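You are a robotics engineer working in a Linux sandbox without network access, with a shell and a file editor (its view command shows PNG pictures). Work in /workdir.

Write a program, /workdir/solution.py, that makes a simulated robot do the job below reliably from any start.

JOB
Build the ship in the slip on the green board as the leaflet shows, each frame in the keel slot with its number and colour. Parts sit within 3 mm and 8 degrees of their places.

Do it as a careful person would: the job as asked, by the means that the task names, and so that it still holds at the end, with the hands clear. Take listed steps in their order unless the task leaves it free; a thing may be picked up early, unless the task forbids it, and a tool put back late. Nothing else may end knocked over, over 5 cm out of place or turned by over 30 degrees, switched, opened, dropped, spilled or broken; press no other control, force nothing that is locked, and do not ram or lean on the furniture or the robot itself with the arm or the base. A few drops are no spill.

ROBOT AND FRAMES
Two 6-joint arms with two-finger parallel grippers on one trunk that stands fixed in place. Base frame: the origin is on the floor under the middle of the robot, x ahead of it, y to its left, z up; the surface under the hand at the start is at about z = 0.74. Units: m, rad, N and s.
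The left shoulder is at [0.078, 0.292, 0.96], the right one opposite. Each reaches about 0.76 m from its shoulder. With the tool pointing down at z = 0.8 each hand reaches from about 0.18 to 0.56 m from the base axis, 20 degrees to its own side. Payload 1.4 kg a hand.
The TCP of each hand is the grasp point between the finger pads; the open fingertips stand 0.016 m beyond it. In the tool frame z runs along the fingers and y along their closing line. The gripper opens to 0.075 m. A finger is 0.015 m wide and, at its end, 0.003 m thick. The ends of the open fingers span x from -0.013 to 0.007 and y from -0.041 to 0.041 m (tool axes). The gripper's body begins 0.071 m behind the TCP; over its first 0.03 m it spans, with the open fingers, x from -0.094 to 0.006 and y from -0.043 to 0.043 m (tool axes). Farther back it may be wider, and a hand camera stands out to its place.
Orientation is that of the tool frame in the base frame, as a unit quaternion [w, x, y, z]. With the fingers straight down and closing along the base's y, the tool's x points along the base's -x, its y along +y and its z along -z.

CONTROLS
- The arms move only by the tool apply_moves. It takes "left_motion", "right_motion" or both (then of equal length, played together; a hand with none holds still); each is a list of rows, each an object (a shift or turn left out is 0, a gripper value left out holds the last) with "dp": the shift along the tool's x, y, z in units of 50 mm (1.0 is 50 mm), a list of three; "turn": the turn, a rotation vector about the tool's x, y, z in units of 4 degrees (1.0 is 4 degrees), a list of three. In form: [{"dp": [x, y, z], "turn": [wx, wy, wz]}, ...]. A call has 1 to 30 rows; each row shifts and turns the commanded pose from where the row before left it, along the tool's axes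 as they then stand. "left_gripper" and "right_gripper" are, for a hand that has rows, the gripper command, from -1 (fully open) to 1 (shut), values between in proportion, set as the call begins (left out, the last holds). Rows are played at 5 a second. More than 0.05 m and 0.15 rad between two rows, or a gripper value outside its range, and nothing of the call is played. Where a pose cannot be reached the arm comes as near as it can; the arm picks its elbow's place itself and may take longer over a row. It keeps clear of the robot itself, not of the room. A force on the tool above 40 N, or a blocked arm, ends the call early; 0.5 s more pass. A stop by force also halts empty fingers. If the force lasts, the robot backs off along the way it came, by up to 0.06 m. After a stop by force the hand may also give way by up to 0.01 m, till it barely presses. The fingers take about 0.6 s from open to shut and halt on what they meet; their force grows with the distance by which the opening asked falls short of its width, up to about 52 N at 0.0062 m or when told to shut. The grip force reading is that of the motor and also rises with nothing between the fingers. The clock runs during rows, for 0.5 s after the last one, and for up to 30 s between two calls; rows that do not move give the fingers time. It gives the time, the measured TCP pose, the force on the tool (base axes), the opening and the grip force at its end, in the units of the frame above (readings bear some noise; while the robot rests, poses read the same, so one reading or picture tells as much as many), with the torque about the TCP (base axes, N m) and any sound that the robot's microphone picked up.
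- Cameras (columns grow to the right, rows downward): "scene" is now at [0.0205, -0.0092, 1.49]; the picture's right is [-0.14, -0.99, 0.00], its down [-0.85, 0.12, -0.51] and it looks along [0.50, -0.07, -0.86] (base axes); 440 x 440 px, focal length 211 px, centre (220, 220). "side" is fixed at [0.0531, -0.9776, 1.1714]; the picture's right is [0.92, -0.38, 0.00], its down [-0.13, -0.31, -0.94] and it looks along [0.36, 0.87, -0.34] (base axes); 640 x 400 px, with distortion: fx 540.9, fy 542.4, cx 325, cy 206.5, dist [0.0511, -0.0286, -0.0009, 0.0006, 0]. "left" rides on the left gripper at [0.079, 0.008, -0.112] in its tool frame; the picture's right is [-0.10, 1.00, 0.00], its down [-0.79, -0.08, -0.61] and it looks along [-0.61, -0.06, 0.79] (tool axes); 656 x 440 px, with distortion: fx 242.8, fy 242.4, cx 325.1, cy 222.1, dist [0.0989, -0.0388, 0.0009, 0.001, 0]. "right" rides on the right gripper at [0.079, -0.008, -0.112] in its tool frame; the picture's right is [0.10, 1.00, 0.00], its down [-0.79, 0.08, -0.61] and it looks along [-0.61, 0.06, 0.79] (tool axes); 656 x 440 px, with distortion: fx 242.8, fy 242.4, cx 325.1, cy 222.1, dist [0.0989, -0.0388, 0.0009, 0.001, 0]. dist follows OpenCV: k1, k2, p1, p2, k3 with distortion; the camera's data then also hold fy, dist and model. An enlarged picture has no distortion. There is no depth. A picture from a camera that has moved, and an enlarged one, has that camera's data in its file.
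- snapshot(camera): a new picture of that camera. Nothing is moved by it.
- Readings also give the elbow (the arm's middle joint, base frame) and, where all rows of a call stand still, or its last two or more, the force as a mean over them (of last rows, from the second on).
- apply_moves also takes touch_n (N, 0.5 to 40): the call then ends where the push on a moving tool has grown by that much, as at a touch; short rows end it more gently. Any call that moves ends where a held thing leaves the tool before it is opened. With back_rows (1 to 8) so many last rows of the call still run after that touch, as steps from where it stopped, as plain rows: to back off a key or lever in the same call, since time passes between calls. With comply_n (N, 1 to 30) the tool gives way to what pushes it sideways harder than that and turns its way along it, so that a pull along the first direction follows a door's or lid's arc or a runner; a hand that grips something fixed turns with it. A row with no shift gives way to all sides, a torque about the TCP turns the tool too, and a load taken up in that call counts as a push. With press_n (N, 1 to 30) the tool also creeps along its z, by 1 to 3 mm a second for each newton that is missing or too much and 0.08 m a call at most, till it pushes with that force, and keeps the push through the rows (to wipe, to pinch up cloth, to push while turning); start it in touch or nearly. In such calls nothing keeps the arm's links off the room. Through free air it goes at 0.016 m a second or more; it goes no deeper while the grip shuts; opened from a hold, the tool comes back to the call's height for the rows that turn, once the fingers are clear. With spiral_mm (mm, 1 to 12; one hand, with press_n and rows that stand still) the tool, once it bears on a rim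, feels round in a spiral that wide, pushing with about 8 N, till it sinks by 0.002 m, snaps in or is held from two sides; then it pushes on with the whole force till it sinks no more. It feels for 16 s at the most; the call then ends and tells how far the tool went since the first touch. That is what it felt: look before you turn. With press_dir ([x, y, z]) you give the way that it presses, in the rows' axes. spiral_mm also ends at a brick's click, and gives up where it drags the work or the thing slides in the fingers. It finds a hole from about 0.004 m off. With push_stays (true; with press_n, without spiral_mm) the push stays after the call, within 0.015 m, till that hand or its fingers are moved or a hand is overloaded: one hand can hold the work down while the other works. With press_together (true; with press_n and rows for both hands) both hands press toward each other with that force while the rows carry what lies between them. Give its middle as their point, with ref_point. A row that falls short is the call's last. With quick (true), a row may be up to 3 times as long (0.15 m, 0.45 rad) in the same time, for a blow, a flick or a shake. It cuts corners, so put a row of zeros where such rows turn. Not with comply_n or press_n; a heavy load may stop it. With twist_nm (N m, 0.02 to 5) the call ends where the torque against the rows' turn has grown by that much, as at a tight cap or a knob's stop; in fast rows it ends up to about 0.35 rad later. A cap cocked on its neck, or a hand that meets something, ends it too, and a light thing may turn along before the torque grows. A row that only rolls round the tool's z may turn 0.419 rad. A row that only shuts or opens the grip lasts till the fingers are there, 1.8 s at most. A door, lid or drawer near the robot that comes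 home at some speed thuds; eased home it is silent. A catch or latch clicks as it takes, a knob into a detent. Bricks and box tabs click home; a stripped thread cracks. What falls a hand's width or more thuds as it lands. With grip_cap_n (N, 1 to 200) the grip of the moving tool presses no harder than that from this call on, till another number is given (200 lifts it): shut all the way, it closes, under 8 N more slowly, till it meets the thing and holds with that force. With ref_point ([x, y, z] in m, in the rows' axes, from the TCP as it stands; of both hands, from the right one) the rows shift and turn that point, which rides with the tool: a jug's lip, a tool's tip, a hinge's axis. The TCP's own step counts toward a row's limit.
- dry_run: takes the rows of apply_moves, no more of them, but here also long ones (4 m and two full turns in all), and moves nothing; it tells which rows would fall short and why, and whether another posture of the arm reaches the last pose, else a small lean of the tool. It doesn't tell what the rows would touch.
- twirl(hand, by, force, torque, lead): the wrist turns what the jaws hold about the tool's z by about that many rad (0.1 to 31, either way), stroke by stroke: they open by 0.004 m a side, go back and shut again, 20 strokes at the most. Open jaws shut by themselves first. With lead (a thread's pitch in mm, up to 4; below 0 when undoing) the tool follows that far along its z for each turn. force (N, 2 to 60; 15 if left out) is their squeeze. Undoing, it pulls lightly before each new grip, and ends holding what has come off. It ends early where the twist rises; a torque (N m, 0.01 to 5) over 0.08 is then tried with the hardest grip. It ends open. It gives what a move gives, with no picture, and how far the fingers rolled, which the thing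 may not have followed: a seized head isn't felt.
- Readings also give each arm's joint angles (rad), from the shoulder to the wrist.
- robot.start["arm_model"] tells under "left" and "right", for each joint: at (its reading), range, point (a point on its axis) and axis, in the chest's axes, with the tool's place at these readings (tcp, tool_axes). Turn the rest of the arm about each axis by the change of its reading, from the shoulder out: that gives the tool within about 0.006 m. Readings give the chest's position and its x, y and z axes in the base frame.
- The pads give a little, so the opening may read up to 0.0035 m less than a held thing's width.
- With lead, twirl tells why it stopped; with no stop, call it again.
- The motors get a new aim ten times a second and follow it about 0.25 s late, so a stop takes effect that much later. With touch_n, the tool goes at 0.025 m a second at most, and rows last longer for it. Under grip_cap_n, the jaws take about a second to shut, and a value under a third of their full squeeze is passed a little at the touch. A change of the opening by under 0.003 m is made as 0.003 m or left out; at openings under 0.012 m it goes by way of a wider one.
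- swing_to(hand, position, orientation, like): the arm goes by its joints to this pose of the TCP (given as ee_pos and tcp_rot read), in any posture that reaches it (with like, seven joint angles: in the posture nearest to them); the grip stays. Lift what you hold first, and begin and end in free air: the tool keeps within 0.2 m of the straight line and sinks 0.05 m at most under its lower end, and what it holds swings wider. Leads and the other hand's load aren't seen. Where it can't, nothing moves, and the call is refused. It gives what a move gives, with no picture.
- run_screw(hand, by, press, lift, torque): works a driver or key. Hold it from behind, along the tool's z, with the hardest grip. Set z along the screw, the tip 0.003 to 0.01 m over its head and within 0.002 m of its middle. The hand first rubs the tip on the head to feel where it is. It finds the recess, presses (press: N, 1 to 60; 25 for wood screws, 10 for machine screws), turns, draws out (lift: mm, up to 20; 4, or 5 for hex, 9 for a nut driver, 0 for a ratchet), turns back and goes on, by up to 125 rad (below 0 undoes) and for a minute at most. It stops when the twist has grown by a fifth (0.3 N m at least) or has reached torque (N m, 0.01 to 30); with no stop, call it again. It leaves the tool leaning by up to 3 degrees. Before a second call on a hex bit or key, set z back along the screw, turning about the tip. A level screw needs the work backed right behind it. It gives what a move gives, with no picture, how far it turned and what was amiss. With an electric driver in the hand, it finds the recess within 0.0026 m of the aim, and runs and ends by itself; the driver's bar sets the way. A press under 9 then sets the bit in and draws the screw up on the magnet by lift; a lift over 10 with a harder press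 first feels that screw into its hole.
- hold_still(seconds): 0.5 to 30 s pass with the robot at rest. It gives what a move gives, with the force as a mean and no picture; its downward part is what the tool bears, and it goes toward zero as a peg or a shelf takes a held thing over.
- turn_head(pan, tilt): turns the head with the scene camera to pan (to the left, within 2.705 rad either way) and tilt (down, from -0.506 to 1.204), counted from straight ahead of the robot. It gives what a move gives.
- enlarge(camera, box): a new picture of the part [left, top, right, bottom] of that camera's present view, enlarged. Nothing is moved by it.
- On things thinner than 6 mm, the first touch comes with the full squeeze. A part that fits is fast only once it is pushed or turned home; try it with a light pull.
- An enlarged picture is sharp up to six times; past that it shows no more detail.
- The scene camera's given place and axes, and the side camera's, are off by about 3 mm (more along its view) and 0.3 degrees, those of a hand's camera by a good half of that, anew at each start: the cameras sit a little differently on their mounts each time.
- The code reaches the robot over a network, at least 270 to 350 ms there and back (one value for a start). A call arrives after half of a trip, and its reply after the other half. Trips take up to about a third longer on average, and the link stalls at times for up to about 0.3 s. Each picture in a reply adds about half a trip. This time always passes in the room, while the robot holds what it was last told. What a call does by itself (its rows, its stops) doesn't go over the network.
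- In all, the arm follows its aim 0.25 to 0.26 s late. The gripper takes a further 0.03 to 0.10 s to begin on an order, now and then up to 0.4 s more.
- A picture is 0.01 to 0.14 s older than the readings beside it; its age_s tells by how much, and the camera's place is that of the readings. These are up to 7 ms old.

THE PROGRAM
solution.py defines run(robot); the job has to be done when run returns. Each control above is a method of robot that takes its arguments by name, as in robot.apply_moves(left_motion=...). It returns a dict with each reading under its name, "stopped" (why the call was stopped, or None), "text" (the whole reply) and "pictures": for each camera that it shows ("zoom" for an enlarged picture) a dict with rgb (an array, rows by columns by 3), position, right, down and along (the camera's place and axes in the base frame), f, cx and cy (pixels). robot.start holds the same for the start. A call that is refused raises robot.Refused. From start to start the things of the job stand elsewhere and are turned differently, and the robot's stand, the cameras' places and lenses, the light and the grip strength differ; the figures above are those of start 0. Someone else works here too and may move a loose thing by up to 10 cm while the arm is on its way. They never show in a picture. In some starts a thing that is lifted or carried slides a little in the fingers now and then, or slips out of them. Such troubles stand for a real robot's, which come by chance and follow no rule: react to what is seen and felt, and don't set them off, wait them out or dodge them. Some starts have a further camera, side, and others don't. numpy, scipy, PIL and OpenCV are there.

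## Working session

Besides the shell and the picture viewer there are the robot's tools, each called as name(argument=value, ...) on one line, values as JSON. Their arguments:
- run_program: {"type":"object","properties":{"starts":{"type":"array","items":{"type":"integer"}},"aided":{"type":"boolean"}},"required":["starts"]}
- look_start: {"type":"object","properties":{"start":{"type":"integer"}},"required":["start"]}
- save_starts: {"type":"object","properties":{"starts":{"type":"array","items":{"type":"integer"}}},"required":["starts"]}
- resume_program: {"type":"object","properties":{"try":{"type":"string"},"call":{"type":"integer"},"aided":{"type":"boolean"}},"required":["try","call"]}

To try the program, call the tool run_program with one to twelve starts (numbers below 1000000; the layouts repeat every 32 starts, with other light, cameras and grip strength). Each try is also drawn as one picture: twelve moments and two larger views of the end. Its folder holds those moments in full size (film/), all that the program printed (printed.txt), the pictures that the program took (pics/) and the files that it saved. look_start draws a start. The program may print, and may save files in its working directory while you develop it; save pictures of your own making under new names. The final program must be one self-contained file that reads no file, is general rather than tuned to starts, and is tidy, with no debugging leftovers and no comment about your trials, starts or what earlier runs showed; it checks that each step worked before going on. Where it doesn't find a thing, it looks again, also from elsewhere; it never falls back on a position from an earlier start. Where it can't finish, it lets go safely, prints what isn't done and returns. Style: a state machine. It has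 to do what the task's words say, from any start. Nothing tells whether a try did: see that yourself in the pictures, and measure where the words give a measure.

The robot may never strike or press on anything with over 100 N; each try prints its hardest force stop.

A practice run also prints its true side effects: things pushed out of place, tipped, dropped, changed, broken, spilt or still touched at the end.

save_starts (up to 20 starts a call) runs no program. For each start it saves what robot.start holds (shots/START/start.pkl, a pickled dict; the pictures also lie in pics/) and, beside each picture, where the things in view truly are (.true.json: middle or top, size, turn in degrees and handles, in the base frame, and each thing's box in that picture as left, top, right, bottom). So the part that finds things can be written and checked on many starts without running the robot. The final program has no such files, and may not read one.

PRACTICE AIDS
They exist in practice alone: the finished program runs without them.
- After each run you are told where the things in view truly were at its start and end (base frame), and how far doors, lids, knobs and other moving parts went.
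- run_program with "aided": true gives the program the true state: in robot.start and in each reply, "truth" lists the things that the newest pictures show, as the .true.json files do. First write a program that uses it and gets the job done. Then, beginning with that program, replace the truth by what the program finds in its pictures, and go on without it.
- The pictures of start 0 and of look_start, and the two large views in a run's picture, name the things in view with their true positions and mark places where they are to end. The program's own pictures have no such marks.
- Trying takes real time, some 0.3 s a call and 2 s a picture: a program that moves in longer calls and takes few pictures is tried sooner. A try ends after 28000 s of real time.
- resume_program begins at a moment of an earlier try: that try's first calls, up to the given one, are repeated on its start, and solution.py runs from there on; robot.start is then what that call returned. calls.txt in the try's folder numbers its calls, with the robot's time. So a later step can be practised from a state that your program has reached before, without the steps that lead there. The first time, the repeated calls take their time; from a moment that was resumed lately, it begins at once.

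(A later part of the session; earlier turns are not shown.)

```bash
cd /workdir; grep -h 'SWAY.*mast' runs/036_start64/log.txt | tr '\n' ';'; echo; for k in 65 66 68 70 71 77 80 89 92 95; do echo -n "$k: "; grep -h 'SWAY' runs/036_start$k/log.txt | awk '{printf "%s=%s ", substr($2,1,1) substr($3,1,1), $NF}'; echo; done; awk '/inspect/{n++} n==1' runs/036_start64/log.txt | cut -c1-260 | head -50
```

```text
   SWAY fore mast 2.1;   SWAY aft mast 3.7;   SWAY fore mast 3.1;   SWAY fore mast 0.4;   SWAY aft mast 4.6;   SWAY fore mast 5.7;   SWAY fore mast 1.1;   SWAY aft mast 5.0;   SWAY fore mast 3.9;   SWAY fore mast 3.3;   SWAY fore mast 0.9;   SWAY aft mast 3.5;   SWAY fore mast 0.6;   SWAY aft mast 0.6;
65: fm=1.0 am=0.6 c0=0.6 nc=0.5 fc=0.5 g0=0.7 d0=0.4 
66: fm=0.6 am=3.0 fm=0.7 am=0.5 c0=0.7 nc=0.3 fc=0.2 g0=0.5 d0=0.5 
68: fm=0.9 am=3.7 fm=0.8 am=1.2 c0=0.4 nc=0.6 fc=0.4 g0=0.7 d0=0.4 
70: fm=1.1 am=0.4 c0=0.4 nc=inf fc=0.2 g0=0.4 d0=0.4 
71: fm=1.1 am=2.6 fm=1.4 am=2.1 c1=1.1 nc=1.1 fc=0.9 g1=1.1 d0=0.8 
77: fm=0.7 am=0.3 c0=0.5 nc=inf fc=0.2 g0=0.3 d0=0.4 
80: fm=2.0 am=1.4 c1=1.2 nc=1.0 fc=0.9 g0=0.9 d0=0.8 
89: fm=2.6 fm=2.6 fm=1.7 am=1.9 c1=1.3 nc=1.1 fc=1.1 g1=1.0 d1=1.0 
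92: fm=1.1 am=4.4 fm=0.7 am=0.8 c0=0.8 nc=0.7 fc=0.7 g0=0.9 d0=0.8 
95: fm=2.2 am=1.4 c1=1.2 nc=0.8 fc=0.9 g1=1.1 d1=1.1 
[609 t=1353 real=2757 cpu=260] inspect fore mast
   f264 head | cam 0.00/0 [-0.   0.3 -0.1  0.   0.  -0. ] | keel 0.76/44 [ 0.2 -0.3  0.2 -0.   0.6  0.1] | fore mast 0.80/74 [0.  0.  0.  0.  0.4 0. ]
   SWAY fore mast 2.1
   f265 head | cam 0.00/0 [0.  0.1 0.2 0.  0.  0. ] | keel 0.64/19 [ 0.2 -0.4  0.2 -0.   0.5  0.1] | aft mast 0.75/67 [-0.   0.  -0.  -0.2 -3.   0. ]
   SWAY aft mast 3.7
[612 t=1359 real=2766 cpu=262] choose aft mast
   plan aft mast right cost 2.8 spot [  0.   0. 116.] lean 28 to aft deck [  0. -39.   4.]
[612 t=1359 real=2766 cpu=262] approach aft mast
   f266 v2 tool[-1.1 -0.3 -0.2][-0.   0.2 -0.1] st 0.72/1991 | cam 0.69/10 [ 0.3 -0.1  0. ][0. 0. 0.] | keel 0.22/8 [ 0.1 -0.3  0. ][ 0.   0.5 -0. ] | aft deck 0.67/197 [-0.3  0.3  0.4][-0.  -1.2 -0. ] | aft mast 0.77/97 [ 1.2  0.3 -0.3][ 0.2 -0.1 -0. ]
[615 t=1367 real=2776 cpu=265] grasp aft mast
   f267 v1 tool[-0.2  0.8 -0.1][-0.2  0.1 -0.2] st 0.76/813 | cam 0.52/8 [ 0.4 -0.1  0. ][ 0.   0.  -0.1] | keel 0.17/6 [ 0.1 -0.5 -0.1][ 0. -0. -0.] | aft deck 0.71/199 [-0.3  0.5  0.5][-0.  -0.6  0.1] | aft mast 0.74/111 [ 0.2 -0.   0.3][ 0.  -0.1  0. ]
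   f268 v1 tool[-0.1  0.2 -0. ][ 0.1 -0.1  0. ] st 0.77/813 | cam 0.63/8 [0.2 0.1 0. ][ 0.   0.  -0.1] | keel 0.21/2 [ 0.  -0.1  0. ][ 0.  -0.3 -0. ] | aft deck 0.69/198 [-0.5  0.5  0.5][0.  0.  0.1] | aft mast 0.64/77 [-0.  -0.   0.1][-0.1 -0.  -0. ]
   f269 v1 tool[0.  0.1 0. ][ 0. -0. -0.] st 0.77/821 | cam 0.60/7 [0.2 0.  0. ][ 0.  0. -0.] | keel 0.21/2 [ 0. -0.  0.][ 0.  -0.5 -0. ] | aft deck 0.70/201 [-0.5  0.5  0.5][0.  0.2 0.1] | aft mast 0.62/76 [0.1 0.2 0.2][ 0.  -0.2 -0. ]
[619 t=1379 real=2795 cpu=267] work_in aft mast
      gate 0 f269 [1.4 0.5 0.2] r[-0.1 -3.8  0. ] aim [0. 0.] d [-0.4  0.8  0.5] F [1.5 1.1 0.3] w 4.7
[619 t=1379 real=2795 cpu=267] straighten aft mast
   f270 v1 tool[ 0.   0.2 -0.1][-0.1  0.  -0. ] st 0.76/878 | cam 0.66/6 [0.2 0.1 0. ][0. 0. 0.] | keel 0.19/3 [ 0.   0.1 -0. ][ 0.  -0.3  0. ] | aft deck 0.65/200 [-0.6  0.2  0.3][0.  0.5 0.4] | aft mast 0.60/80 [-0.2 -0.2  0.1][-0.1  0.   0. ]
[621 t=1386 real=2827 cpu=268] release aft mast
[624 t=1394 real=2845 cpu=268] check aft mast
   f271 v1 tool[0.1 0.1 0.1][0.1 0.  0. ] st 0.76/984 | cam 0.63/9 [-0.2  0.1  0. ][0.  0.  0.1] | keel 0.26/8 [ 0.   0.2 -0. ][ 0. -0.  0.] | aft deck 0.66/184 [-0.6  0.2  0.2][0.1 0.1 0.4] | aft mast 0.77/94 [ 0.3 -0.   0.2][-0.2 -0.1 -0. ]
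[625 t=1394 real=2847 cpu=269] choose aft mast
```

```bash
cd /workdir && wc -l src/* && cat src/80_build.py
```

```text
     7 src/00_doc.py
   113 src/10_base.py
   149 src/20_shape.py
   315 src/30_kit.py
   339 src/40_vision.py
   252 src/50_arm.py
   112 src/55_room.py
   121 src/60_find.py
   157 src/65_bench.py
   164 src/70_plan.py
   477 src/80_build.py
  2206 total

# ----------------------------------------------------------------------------- the state machine

class Builder:
    """Builds the ship. Each state is a method that does one step, checks it, and returns the next state."""
    MOST_FAILURES = 7

    def __init__(self, robot):
        self.robot = robot
        self.bench = Workbench(robot)
        self.arms = [Arm(robot, hand) for hand in HANDS]
        self.arm = self.part = self.plan = None
        self.anchor = None                  # the held part's pose in the hand; None while the hand is empty
        self.aim = np.zeros((2, 3))         # how far beside their places the held part's two ends are aimed
        self.fetched = []                   # parts that were brought into reach ahead of their turn
        self.uninspected = []               # parts on deck that were not looked at since the hand last let go
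        self.mishaps = 0

    def run(self):
        state = self.prepare
        while state:
            try:
                state = state()
            except (Trouble, self.robot.Refused) as trouble:
                print(f"{state.__name__}: {trouble}")
                self.mishaps += 1
                state = self.recover if self.mishaps < 60 else None
        missing = [part.name for part in self.bench.parts if not part.seated]
        print("Not done: " + ", ".join(missing) if missing else "The ship is built.")

    # --- states

    def prepare(self):
        for arm in self.arms:
            arm.swing(arm.park_pose())
            arm.set_fingers(Arm.FULL_OPENING)
            arm.parked = True
        return self.survey

    def survey(self):
        self.park(self.arms)
        self.bench.survey(self.bench.overview())
        return self.choose

    def choose(self):
        waiting = [part for part in self.bench.parts if not part.seated]
        if not waiting:
            return self.inspect
        if waiting[0].failures >= self.MOST_FAILURES:
            return self.finish
        untouched = len(waiting) == len(self.bench.parts)
        for part in waiting if untouched else waiting[:1]:
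            if part.merit < SURE and part.unsearched:
                self.part = part
                return self.comb
        early = hemmed_in(self.bench, self.arms, self.fetched) if untouched else None
        self.part = early or waiting[0]
        if not self.part.found:
            return self.seek
        self.plan = make_plan(self.bench, self.arms, self.part, aside=bool(early))
        self.take(self.plan.arm)
        return self.approach if self.arm.calibrated else self.calibrate

    def calibrate(self):
        """Learns from a few looks at the board where the hand and its camera truly are."""
        arm, bench = self.arm, self.bench
        for x, y, z, yaw, lean in [(0.3, 0.14, 0.96, 0, 5), (0.32, 0.2, 0.92, -50, 5), (0.34, 0.02, 0.92, 35, 20)]:
            y = arm.side * y + 0.5 * bench.board.pose[1, 3]
            self.go(arm, pose((x, y, z), tool_turn(arm.side * yaw * DEG, lean * DEG)), Arm.FULL_OPENING)
            view, bodies = arm.view(), bench.bodies() + arm.fingers
            if not arm.calibrated:
                match_colours(view, bodies, arm.tool, arm.doubt())
            free = {arm.tool: leeway(0.004, 1 * DEG), arm.camera: leeway(0.0015, 0)}
            fit = Fit([view], bodies, bench.landmarks + arm.fingers, free, [0.01, 0.004, 0.002, 0.001], 60)
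            if fit.support(bench.landmarks)[0] > 0.42:
                arm.trust(fit.covariance(arm.tool))
                arm.calibrated = True
            else:
                fit.undo()
        if not arm.calibrated:
            raise Trouble(f"the {arm.hand} camera does not make out the board")
        return self.choose

    def approach(self):
        """Goes to just over the part and finds it in the hand's camera."""
        part, plan = self.part, self.plan
        self.go(self.arm, self.hover(), plan.width + SPARE)
        before, seen = part.pose, self.look_at_loose(0.003)
        if seen:
            part.merit = max(part.merit, SURE)
            if pose_gap(before, part.pose)[0] > 0.008:
                return self.choose
        part.tried.append(part.pose @ plan.grip)
        return self.grasp if seen else self.seek

    def grasp(self):
        arm, part, plan = self.arm, self.part, self.plan
        arm.lower(part.pose @ plan.grip)
        if not self.look_at_loose(0.0015):
            arm.lift(0.045)
            return self.seek
        goal = raised(part.pose @ plan.grip, -0.0015 * bool(part.rest))
        if pose_gap(arm.tool.pose, goal)[0] > 0.002:
            arm.lower(goal)
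        if pose_gap(arm.tool.pose, goal)[0] > 0.005:
            raise Trouble(f"the fingers do not get down to the {part.name}")
        arm.set_fingers(0)
        if not self.holds():
            raise Trouble(f"the fingers shut to {arm.width / MM:.1f} mm on the {part.name}")
        part.hang_on(arm.tool)
        self.anchor = part.local = squeezed(part, plan.grip)
        self.aim = np.zeros((2, 3))
        lying = inv(plan.place.host.pose) @ part.pose
        local = part.twin(plan.place.local, lying)
        if self.depth() > 0 and pose_gap(local, lying)[1] < 20 * DEG:       # it is part of the way in already
            self.plan = plan._replace(place=plan.place._replace(local=local))
            self.look_at_load(slack=1)
            return self.work_in
        arm.lift(0.035)
        self.look_at_load(slack=1, with_place=False)
        return self.carry

    def carry(self):
        self.aim = np.zeros((2, 3))
        self.go(self.arm, raised(self.tool_at(self.plan.place.gates[0]), 0.012))
        self.look_at_load(slack=1)
        return self.line_up

    def line_up(self):
        """Brings the part to just over its place."""
        gate = self.plan.place.gates[0]
        self.aim[:] = self.bias() + self.groping(0)
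        for attempt in range(8):
            self.arm.lower(self.tool_at(gate))
            self.look_at_load()
            if norm((self.gaps() - self.aim)[:, :2], axis=1).max() < 0.001 + 0.0003 * attempt:
                return self.work_in
        raise Trouble(f"the {self.part.name} cannot be lined up")

    def work_in(self):
        """Lowers the part from gate to gate. Where it lands on a rim, it is lifted a little and aimed anew.

        Once its place has caught it, lifting could pull the ship apart: it is only pushed, and then let go.
        """
        arm, gates = self.arm, self.plan.place.gates
        allowed = np.array(gates[1:]) * MM + 0.003 + 0.0012 * self.part.long
        level = pushes = hops = trim = 0
        offset = self.groping(0)
        for _ in range(40):
            gaps = self.gaps() - offset
            across = norm(gaps[:, :2], axis=1).max()
            before, level = level, 1 + (gaps[:, 2] < allowed).all(1).sum()
            if across > 0.007:
                break
            if level == len(gates) or (self.caught() and level <= before and pushes >= 2):
                return self.straighten if self.part.kind is MAST and self.plan.place.host is self.part.host else self.release
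            if level > before:
                pushes = hops = 0
                arm.glide(self.pressed(level, 0, gaps), Arm.CREEP)
            elif self.caught() or (level == before and not pushes and across < 0.0012):
                pushes += 1
                arm.glide(self.pressed(level, pushes, gaps), Arm.CREEP)
            else:
                pushes, hops = 0, hops + 1
                in_slot = self.part.is_frame and level > 1
                trim = np.clip(0.7 * trim - 0.4 * gaps, -0.002, 0.002) * (1, not in_slot, 0)
                offset = self.groping(hops)
                self.aim = self.bias() + offset + trim
                top = raised(self.tool_at(gates[level - 1]), 0.010 if level == 1 else 0.004)
                arm.descend(top, self.tool_at(gates[level]))
            self.look_at_load()
        raise Trouble(f"the {self.part.name} does not go in")

    def straighten(self):
        """Pressing may have canted the ship in its slip. It is drawn upright by the mast before that is let go."""
        arm, keel = self.arm, self.bench.parts[0]
        self.aim, trim = np.zeros((2, 3)), np.zeros(3)
        for attempt in range(6):
            keel.local = keel.seat
            goal = self.tool_at((0, 0))
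            miss = (goal - arm.tool.pose)[:3, 3] * (1, 1, 0)
            if attempt and norm(miss) < 0.0006 + 0.0001 * attempt:
                break
            trim = np.clip(trim + 0.8 * miss * bool(attempt), -0.004, 0.004)
            arm.glide(shifted(goal, trim), Arm.CREEP / 2)
            self.look_at_load()
        return self.release

    def release(self):
        arm, part, place = self.arm, self.part, self.plan.place
        arm.play(arm.eased())
        arm.set_fingers(self.plan.width + SPARE)
        part.hang_on(place.host)
        self.anchor, part.astray = None, False
        self.uninspected = [other for other in self.bench.parts if other.host.parent is self.bench.parts[0]]
        arm.lift(self.hover()[2, 3] - arm.tool.pose[2, 3] + 0.005)
        return self.check

    def check(self):
        """Looks whether the part is where it was meant to be put."""
        part, place = self.part, self.plan.place
        part.local = place.local
        if not self.look_at_loose(0.0015):
            return self.seek
        if place.host is part.host:
            middle = pose(part.shape.middle)
            shift, turn = pose_gap(part.local @ middle, place.local @ middle)
            if shift > 0.0035 or turn > 7 * DEG:
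                raise Trouble(f"the {part.name} sits {shift / MM:.1f} mm and {turn / DEG:.1f} degrees off")
            part.local, part.seated = part.local if part.is_frame else part.seat, True
        elif part is not next(part for part in self.bench.parts if not part.seated):
            self.fetched.append(part)
        return self.choose

    def inspect(self):
        """With the hands clear, looks whether all that stands on deck is still there, and the masts are plumb."""
        self.park(self.arms)
        while self.uninspected:
            part = self.part = self.uninspected.pop()
            sway = self.bench.sway(part)
            if sway == np.inf:
                return self.look_closer
            if sway > 0.0025 and part.kind is MAST:
                print(f"inspect: the {part.name} leans by {sway / MM:.1f} mm")
                part.seated, part.failures = False, part.failures + 1
                return self.choose
        return self.finish

    def look_closer(self):
        """Brings a hand's camera to a part that the head does not make out in its seat."""
        part = self.part
        part.seated = False
        arm, T = viewpoint(self.bench, [arm for arm in self.arms if arm.calibrated], part.middle)
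        if not arm:
            return self.seek
        self.take(arm)
        self.go(arm, T, Arm.FULL_OPENING)
        self.plan = self.plan._replace(place=seat_of(part))
        return self.check

    def seek(self):
        """Starts the search for a part that is not where it was thought to be."""
        part = self.part
        part.hang_on(self.bench.board)
        part.merit, part.astray, part.failures = 0, True, part.failures + 1
        return self.survey

    def comb(self):
        """Looks for the part with a hand's camera, in the next of the areas where it may be."""
        bench, part = self.bench, self.part
        arm, T = viewpoint(bench, self.arms, apply(bench.board.pose, (*part.unsearched[0][0], 0)))
        if arm:
            self.take(arm)
            if not arm.calibrated:
                return self.calibrate
        spot, half = part.unsearched.pop(0)
        if arm:
            self.go(arm, T, Arm.FULL_OPENING)
            corners = np.c_[spot + half * [(1, 1), (1, -1), (-1, 1), (-1, -1)], np.zeros(4)]
            view = arm.view(apply(bench.board.pose, corners))
            self.look([view], {})
            bench.views.append(view.keep(arm.fingers))
            bench.find(part, (spot, half))
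        return self.choose

    def recover(self):
        """Brings the arm back under control after a step that went wrong."""
        part, arm = self.part, self.arm
        if arm is None:
            return self.prepare
        part.failures += 1
        if self.anchor is not None and self.holds():
            if self.caught():
                return self.release
            arm.lift(max(self.depth(), 0) + 0.017)
            if part.failures > self.MOST_FAILURES + 2:
                return self.let_go
            return self.carry if part.failures % 2 and part.failures < self.MOST_FAILURES else self.set_down
        dropped, self.anchor = self.anchor is not None, None
        if not arm.parked:
            arm.set_fingers(max(arm.width, self.plan.width + SPARE if self.plan else 0))
            arm.lift(0.035)
        return self.seek if dropped else self.choose

    def set_down(self):
        """Gives up this grip: the part is put on the board, to be taken anew."""
        self.plan = self.plan._replace(place=resting_place(self.bench, self.arm, self.part))
        return self.carry

    def let_go(self):
        """The last resort: lowers the part until it is about to touch something, and opens the hand."""
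        arm, part = self.arm, self.part
        skin, drops = np.vstack([arm.skin(arm.width), apply(part.local, part.skin)]), np.arange(0, 0.3, 0.002)
        room = self.bench.relief(but=part).clearance(apply(raised(arm.tool.pose, -drops), skin))
        arm.glide(raised(arm.tool.pose, -drops[np.argmax(room < 0)]), 2 * Arm.CREEP)
        part.hang_on(self.bench.board)
        self.anchor = None
        arm.set_fingers(self.plan.width + SPARE)
        arm.lift(0.045)
        return self.finish

    def finish(self):
        self.park(self.arms)

    # --- moving

    def go(self, arm, T, opening=None):
        """Takes a clear way to a pose, with whatever the hand holds."""
        held = self.part if self.anchor is not None and arm is self.arm else None
        skin = arm.skin(max(arm.width, opening or 0))
        if held:
            skin = np.vstack([skin, apply(held.local, held.skin)])
        goal = arm.linkage.solve(T[None])[0][0]
        if pose_gap(arm.linkage.true_pose(goal), T)[0] > 0.01:
            raise Trouble(f"the {arm.hand} arm cannot reach that far")
        arm.travel(find_path(arm, goal, skin, self.bench.relief(but=held)), 0.7 if held else 1, opening)

    def park(self, arms):
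        for arm in arms:
            if not arm.parked:
                self.go(arm, arm.park_pose())
                arm.parked = True

    def take(self, arm):
        """Makes this the working arm, and gets the other out of its way."""
        self.park([other for other in self.arms if other is not arm])
        self.arm = arm

    def hover(self):
        """The tool's pose over its grip on the part, with the fingertips clear of the part."""
        T = self.part.pose @ self.plan.grip
        top = apply(self.part.pose, self.part.skin)[:, 2].max()
        return aloft(T, top + 0.015 - apply(T, (0, 0, 0.016))[2])

    def ends(self):
        """The part's leading and trailing end as they are to lie, in the axes of its host."""
        return apply(self.plan.place.local, self.part.ends(self.plan.grip))

    def gaps(self):
        """How far the two ends are from there."""
        return apply(inv(self.plan.place.host.pose) @ self.part.pose, self.part.ends(self.plan.grip)) - self.ends()

    def depth(self):
        """How far the part is below its first gate, if it is over its place."""
        gaps = self.gaps()
        return self.plan.place.gates[0][0] * MM - gaps[:, 2].min() if norm(gaps[:, :2], axis=1).max() < 0.012 else -1

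    def caught(self):
        return self.depth() > 0 and self.gaps()[:, 2].max() < self.plan.place.caught * MM

    def bias(self):
        """A part that touches down is shoved outward by the yielding arm, so it is aimed a little inward."""
        return 0.001 * self.arm.inward() @ self.plan.place.host.pose[:3, :3] * (1, 1, 0)

    def groping(self, misses):
        """Where to try for the way in after so many misses. A frame tends to look nearer to the camera than it is."""
        if not self.part.is_frame:
            return RNG.normal(0, np.clip(misses - 3, 0, 5) * 0.00017, 3) * (1, 1, 0)
        to_camera = (inv(self.plan.place.host.pose) @ self.arm.tool.pose)[:3, 0] * (1, 1, 0)
        return unit(to_camera) * MM * np.take([0.7, 0.7, 1.5, 2.3, 0.7, 3.2, -0.5, 2.3, 4.2, -1.7], misses, mode="wrap")

    def tool_at(self, gate):
        """The tool's pose that holds the part over its place, with its two ends at the gate's heights."""
        place, shifts = self.plan.place, self.aim + np.outer(gate, (0, 0, MM))
        return place.host.pose @ moving_ends(self.ends(), shifts) @ place.local @ inv(self.part.local)

    def pressed(self, level, pushes, gaps):
        """The tool's aim for pressing the part through a gate. It slants inward, or the part would wedge itself."""
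        gates = np.array(self.plan.place.gates) * MM
        lead = min(0.2 * np.min(gates[level - 1] - gates[level]), 0.003) * (level == len(gates) - 1)
        down = max(0.002 + 0.003 * pushes - np.max(gaps[:, 2] - gates[level]), 0)
        return shifted(self.tool_at(gates[level] / MM), (lead + min(0.002 * pushes, 0.005 - lead)) * self.arm.inward() - (0, 0, down))

    def holds(self):
        return max(self.plan.width - 0.007, 0.0008) < self.arm.width < self.plan.width + 0.003

    # --- looking

    def look(self, views, subjects, reach=0.0):
        """Fits the tool, and the subjects within their leeway, to the hand's view and any further ones.

        After a long move, or if the view shows too little that stands still, the hand's whole picture is added.
        """
        bench, arm = self.bench, self.arm
        steady = bench.landmarks + [part for part in bench.parts if part.seated]
        watched = steady + [part for part in subjects if part not in steady]
        free = {view.camera: leeway(0.0005, 0.03 * DEG) for view in views if view.camera is not arm.camera}
        free[bench.slip] = leeway((0.0005, 0.0005, 0), (0, 0, 0.15 * DEG))
        for host in (part for part in bench.parts if part.seated and part in (bench.parts[0], self.part.host)):
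            host.local, free[host] = host.seat, host.play()
        for wide in (False, True)[arm.fresh:]:
            reaches = [max(reach, 0.008 if wide else 0.004), 0.003, 0.0015]
            doubt = arm.doubt() * (2 if wide and not arm.fresh else 1)
            own = views[:1] + ([self.take_bearings(steady, doubt)] if wide else [])
            fit = Fit(own + views[1:], bench.bodies() + arm.fingers, watched, {arm.tool: doubt, **free, **subjects}, reaches, 40)
            support, count = fit.support(steady, own)
            if support > (0.3 if wide else 0.45) and support * count > 40:
                arm.trust(fit.covariance(arm.tool))
                return fit
            fit.undo()
        raise Trouble(f"the {arm.hand} camera does not make out the board")

    def take_bearings(self, steady, doubt):
        """Places the tool by the hand's whole picture. The board's grid fits a cell off too, so these are tried."""
        tool, view, bodies = self.arm.tool, self.arm.view(), self.bench.bodies() + self.arm.fingers
        expected = tool.local
        results = [(0.3, expected)]
        Fit([view], bodies, steady, {tool: doubt}, [0.008, 0.003], 40)
        for T in shifted(tool.local, GRID * MM * np.array(list(itertools.product((0, -1, 1), (0, -1, 1), [0])))):
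            tool.local = T
            support = Fit([view], bodies, steady, {tool: leeway(0.001, 0.2 * DEG)}, [0.002], 1).support()[0]
            results.append((support - 2.2 * pose_gap(expected, T)[0], T))
        tool.local = max(results, key=lambda result: result[0])[1]
        return view

    def look_at_loose(self, shift):
        """Whether the part is seen where it should be; its pose is set by what is seen."""
        part, expected = self.part, self.part.local
        views = [self.arm.view(np.vstack([apply(part.pose, part.skin), apply(self.arm.tool.pose, (0, 0, 0.016))]))]
        if part.parent is self.bench.board:
            basis, scales = self.bench.resting_leeway(part, shift, np.clip(1.5 * shift / part.size, 1 * DEG, 5 * DEG)), [1]
        else:
            turn = np.clip(2 * shift / norm(part.shape.high - part.shape.low), 1.5 * DEG, 4 * DEG)
            basis, scales = part.leeway(0.7 * shift, turn, np.zeros(3)), [1, 3]
            if part.kind is HOUSE:          # seen from its end, it would fit nearly as well farther along the line of sight
                scales.insert(0, 0.35)
        results = []
        for scale in scales:
            part.local = expected
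            support = self.look(views, {part: scale * basis}, max(2 + 2 * scale, 4) * shift).support([part], views)[0]
            results.append((support - 0.06 * len(results), part.local))
            if support > 0.6:
                break
        support, part.local = max(results, key=lambda result: result[0])
        return support > 0.35

    def look_at_load(self, slack=0, with_place=True):
        """Measures how the part lies in the hand and, if asked, where its place is.

        With slack, or if it is not seen where it was, it may have slid in the fingers. A long part swivels
        between the pads, which the head's camera sees better than the hand's.
        """
        arm, part, place = self.arm, self.part, self.plan.place
        if not self.holds():
            raise Trouble(f"the {part.name} has left the hand")
        points = apply(part.pose, part.skin)
        if with_place:
            points = np.vstack([points, apply(place.host.pose @ place.local, part.skin)])
        views = [arm.view(points)] + ([self.bench.head_view(points)] if part.long else [])
        results = []
        for scale in (1 + slack, 8):
            part.local = self.anchor
            fit = self.look(views, {part: part.slippage(scale)}, scale * 0.002 + 0.004 * part.long)
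            support, count = fit.support([part], views[:1])
            moved = np.abs(fit.x[fit.spans[part]]).max() * scale > 2 - part.long
            results.append((support - 0.06 * len(results), part.local, moved or slack))
            if support > 0.5 and not slack:
                break
        support, part.local, moved = max(results, key=lambda result: result[0])
        if support < 0.25 and count > 20:
            part.local = self.anchor
            raise Trouble(f"the {part.name} is not seen in the hand")
        if moved:
            self.anchor = part.local


def squeezed(part, grip):
    """The part's pose in the hand once the fingers have shut and brought it between them."""
    spot, line = apply(grip, PAD), grip[:3, 1]
    if part.round or part.kind.widths is ALL_ROUND:
        line = unit(part.local[1, :3] * (1, 1, 0))
    T = turned_about(apply(part.local, spot), np.cross(part.local[:3, :3] @ line, (0, 1, 0))) @ part.local
    return shifted(T, (0, -apply(T, spot)[1], 0))


def run(robot):
    Builder(robot).run()
```

```bash
cd /workdir && cat src/70_plan.py && cat build.sh mk.sh
```

```text
# ----------------------------------------------------------------------------- grips and places

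Place = namedtuple("Place", "host local gates caught")  # a pose on a host, and the way down to it, as for a Kind
Plan = namedtuple("Plan", "cost arm grip width place")
BOARD_WAY, STAND_WAY = ([(6, 6), HOME], 4), ([(15, 15), (5, 5), HOME], 7)
SPARE = 0.010                                           # the fingers open this much wider than the part
REGRIP = 9                                              # the cost of putting a part down on its way
BLIND = 20                                              # the cost of something between the camera and the pads
TIGHTNESS = [-1, 0, 1, 2, 3, 5, 8, 12], [np.inf, np.inf, 9, 5, 2.5, 1, 0.3, 0]


def seat_of(part):
    return Place(part.host, part.seat, part.kind.gates, part.kind.caught)


def tightness(room):
    return np.array(TIGHTNESS[1] + [0])[np.searchsorted(TIGHTNESS[0], room)]


def tool_costs(arm, stages, skin, relief):
    """How bad it is for the arm to take up, one after another, the tool poses in each column of `stages`."""
    which, seeds, sums = np.flatnonzero(stages[0][:, 2, 2] < -0.3), None, 0
    costs = np.full(len(stages[0]), np.inf)
    for tools in stages:
        if len(which):
            q, reached = arm.linkage.solve(tools[which], seeds)
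            sums = sums + np.where(reached, strain(arm.linkage, q) / 2, np.inf)
            which, seeds, sums = which[sums < np.inf], q[sums < np.inf], sums[sums < np.inf]
        if len(which):
            room, gap = room_at(arm, seeds, skin, relief)
            sums += tightness(room) + np.where(gap < 4, np.inf, np.maximum(30 - gap, 0) / 8 + np.maximum(10 - gap, 0))
    sight = np.linspace(PAD, arm.camera.local[:3, 3], 40)[4:]
    costs[which] = sums + BLIND * (relief.clearance(apply(stages[0][which], sight)) < 0)
    return costs


def grip_costs(arms, part, T, relief, wanted, gate=(0, 0)):
    """By arm, twin and grip, how bad the wanted grips are with the part at T and on its way there through a gate."""
    costs = np.full((len(arms), *part.grips.shape[:2]), np.inf)
    for width in np.unique(part.widths[wanted]):
        chosen = wanted & (part.widths == width)
        grips = part.grips[:, chosen].reshape(-1, 4, 4)
        tilted = T @ moving_ends(part.ends(grips), np.outer(np.subtract(gate, gate[0]), (0, 0, MM))) @ grips
        stages = [T @ grips, aloft(tilted, max(0.04, gate[0] * MM + 0.015))]
        for arm, table in zip(arms, costs):
            table[:, chosen] = tool_costs(arm, stages, arm.skin(width + SPARE), relief).reshape(len(table), -1)
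    return costs


def own_costs(arm, part, board):
    """How bad each grip is in itself, and by the room that the part leaves the hand; low grips need it fallen."""
    costs = np.full(len(part.widths), np.inf)
    for rest in {0, part.rest}:
        T = raised(board, 0.2) @ part.rests[rest]
        relief = Relief(board, [Body(part.shape, T)])
        for width in np.unique(part.widths[part.grip_rests == rest]):
            chosen = (part.grip_rests == rest) & (part.widths == width)
            costs[chosen] = tightness(relief.clearance(apply(T @ part.grips[0, chosen], arm.skin(width + SPARE)))) / 2
    return costs + part.dislikes


def free_places(bench, part, relief, near):
    """Yields places where the part can be put down, with their cost: empty stands, then spots near `near`.

    A fallen part may stay on its side, and a stubby one may be put down aslant, to right itself.
    """
    stands = [(*stand, yaw) for stand in part.kind.stands for yaw in (0, np.pi)[:2 - part.round]]
    stands += [(*block, yaw) for block in KEEL_BLOCKS for yaw in (-np.pi / 2, np.pi / 2)] * part.is_frame
    for local in standing(np.reshape(stands, (-1, 3)) * (MM, MM, 1)):
        if relief.clearance(apply(raised(bench.board.pose @ local, 0.017), part.skin)) >= 5:
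            yield 0, Place(bench.board, local, *STAND_WAY)
    shares = {0: 12 * bool(stands)}                     # shares of the part's fall, with their cost
    if part.rest:
        shares.update({1: 0} if stands else {1: 0, 0.2: 3})
    rests = dict(zip(shares, part.resting(np.outer(list(shares), part.falls[part.rest]))))
    spots = np.array(list(itertools.product(np.arange(-0.19, 0.12, 0.015), np.arange(-0.4, 0.4, 0.015))))
    spots = spots[np.argsort(norm(apply(bench.board.pose, np.c_[spots, np.zeros(len(spots))])[:, :2] - near, axis=1))]
    taken = {}
    for spot, yaw, share in itertools.product(spots, np.array([0, 45, -45, 90, -90, 135, -135, 180]) * DEG, shares):
        local = flat_pose(*spot, 0, yaw) @ rests[share]
        if (part.round and yaw and not share) or over_edge(apply(local, part.shape.corners)).max() > -0.003:
            continue
        if all(norm(spot - other) > 0.04 for other in taken.setdefault((yaw, share), [])):
            if relief.clearance(apply(raised(bench.board.pose @ local, 0.013), part.skin)) >= 12:
                taken[yaw, share].append(spot)
                yield shares[share], Place(bench.board, local, *BOARD_WAY)


def resting_place(bench, arm, part):
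    """The best place to put down a part as the hand now holds it."""
    relief = bench.relief(but=part)
    extras, places = zip(*itertools.islice(free_places(bench, part, relief, (0.35, 0.15 * arm.side)), 100))
    tools = bench.board.pose @ np.array([place.local for place in places]) @ inv(part.local)
    costs = extras + tool_costs(arm, [tools, aloft(tools, 0.04)], arm.skin(arm.width + SPARE), relief)
    if costs.min() == np.inf:
        raise Trouble(f"there is no place to put down the {part.name}")
    return places[np.argmin(costs)]


def viewpoint(bench, arms, target):
    """The arm and the tool's pose from which a hand's camera sees a point, and not as the head does."""
    yaws, leans = np.array(list(itertools.product(range(0, 360, 30), (0, -20, 20, 40)))).T * DEG
    turns, relief, choices = np.array([tool_turn(*angles) for angles in zip(yaws, leans)]), bench.relief(), []
    for arm in arms:
        sight = apply(arm.camera.local, np.outer(np.linspace(0.1, 1, 19), (0, -0.07, 0.25)))
        tools = pose(target, turns) @ pose(-sight[-1])
        costs = tool_costs(arm, [tools], np.vstack([arm.skin(Arm.FULL_OPENING), sight[:-4]]), relief)
        likeness = turns @ unit(sight[-1] - arm.camera.local[:3, 3]) @ unit(target - bench.head.pose[:3, 3])
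        costs += 4 * leans ** 2 + 2 * arm.parked + 40 * np.maximum(likeness - 0.75, 0)
        choices.append((costs.min(), arm, tools[np.argmin(costs)]))
    cost, arm, T = min(choices, key=lambda choice: choice[0])
    return (arm, T) if cost < np.inf else (None, None)


def hemmed_in(bench, arms, fetched):
    """A loose part, not among those fetched already, that the growing ship would put out of reach or sight."""
    finals = {bench.slip: bench.slip.pose}
    for index, part in enumerate(bench.parts):
        if part.found and not part.kind.stands and part not in fetched and part.failures < 3:
            ship = [Body(other.shape, finals[other]) for other in bench.parts[:index]]
            later = Relief(bench.board.pose, bench.landmarks + ship + [p for p in bench.parts[index + 1:] if p.found])
            own = own_costs(arms[0], part, bench.board.pose)
            then, now = ((own + grip_costs(arms, part, part.pose, relief, own < np.inf)).min()
                         for relief in (later, bench.relief(but=part)))
            if then > now + 4:
                return part
        finals[part] = finals[part.host] @ part.seat
    return None


def make_plan(bench, arms, part, aside=False):
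    """The arm, the grip and the place for the first move of the cheapest chain that brings the part to its seat."""
    relief, own = bench.relief(but=part), own_costs(arms[0], part, bench.board.pose)
    wanted, kind = own < np.inf, part.kind
    pick = own + grip_costs(arms, part, part.pose, relief, wanted) + 0.7 * np.array([[[arm.parked]] for arm in arms])
    for T in part.tried:
        shift, turn = pose_gap(T, part.pose @ part.grips.reshape(-1, 4, 4))
        pick += 6 * np.exp(-(shift / 0.03) ** 2 - (turn / 0.5) ** 2).reshape(pick.shape[1:])
    places, extras = [seat_of(part)], [0]
    tables = [grip_costs(arms, part, part.host.pose @ part.seat, relief, wanted, kind.gates[0])]
    best_case = pick.min() + (tables[0] + own).min() + REGRIP + 2
    side = sum(arms[np.argmin(costs.min((1, 2)))].side for costs in (pick, tables[0] + own))
    more = itertools.islice(free_places(bench, part, relief, (0.34, 0.12 * side)), 160)
    while True:
        least = np.min(tables, 2)
        moves, onward = np.min(least[:, None] + least + own, (2, 3)), np.r_[0, np.full(len(places) - 1, np.inf)]
        for _ in range(3):
            onward[1:] = (np.min(moves + onward, 1) + extras + REGRIP)[1:]
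        onward[0] = np.inf if aside else 0
        totals = pick.min(1) + least + onward[:, None, None]
        extra, place = next(more, (np.inf, None))
        if totals.min() <= best_case + extra:
            break
        places.append(place)
        extras.append(extra)
        tables.append(grip_costs(arms, part, bench.board.pose @ place.local, relief, wanted))
    if totals.min() == np.inf:
        raise Trouble(f"no grip brings the {part.name} to its place")
    goal, hand, index = np.unravel_index(np.argmin(totals), totals.shape)
    taken, put = np.argmin(pick[hand, :, index]), np.argmin(tables[goal][hand, :, index])
    place = places[goal]._replace(local=places[goal].local @ part.spins[put - taken])
    return Plan(totals.min(), arms[hand], part.grips[taken, index], part.widths[index], place)

#!/bin/bash
# usage: build.sh [extra file]
cd /workdir; cat $(ls src/*.py | sort) $1 > solution.py; python3 -m py_compile solution.py && wc -l solution.py
#!/bin/bash
# [R="'030_start1',57,'approach'"] [D=0.2] [T=4500] mk.sh LIMIT: dev build with instrumentation
cd /workdir
ST=$(python3 - <<'P'
import re
s=open('src/80_build.py').read(); a=s.index('# --- states'); b=s.index('# ---',a+10)
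print(re.findall(r'def (\w+)\(self\)',s[a:b]))
P
)
sed "s/__LIMIT__/${1:-19}/; s/__RESUME__/(${R})/; s/__DROPS__/${D:-0}/; s/__REAL__/${T:-4500}/; s/__STATES__/$ST/" dbg.py > v/dbg_.py
./build.sh v/dbg_.py
```

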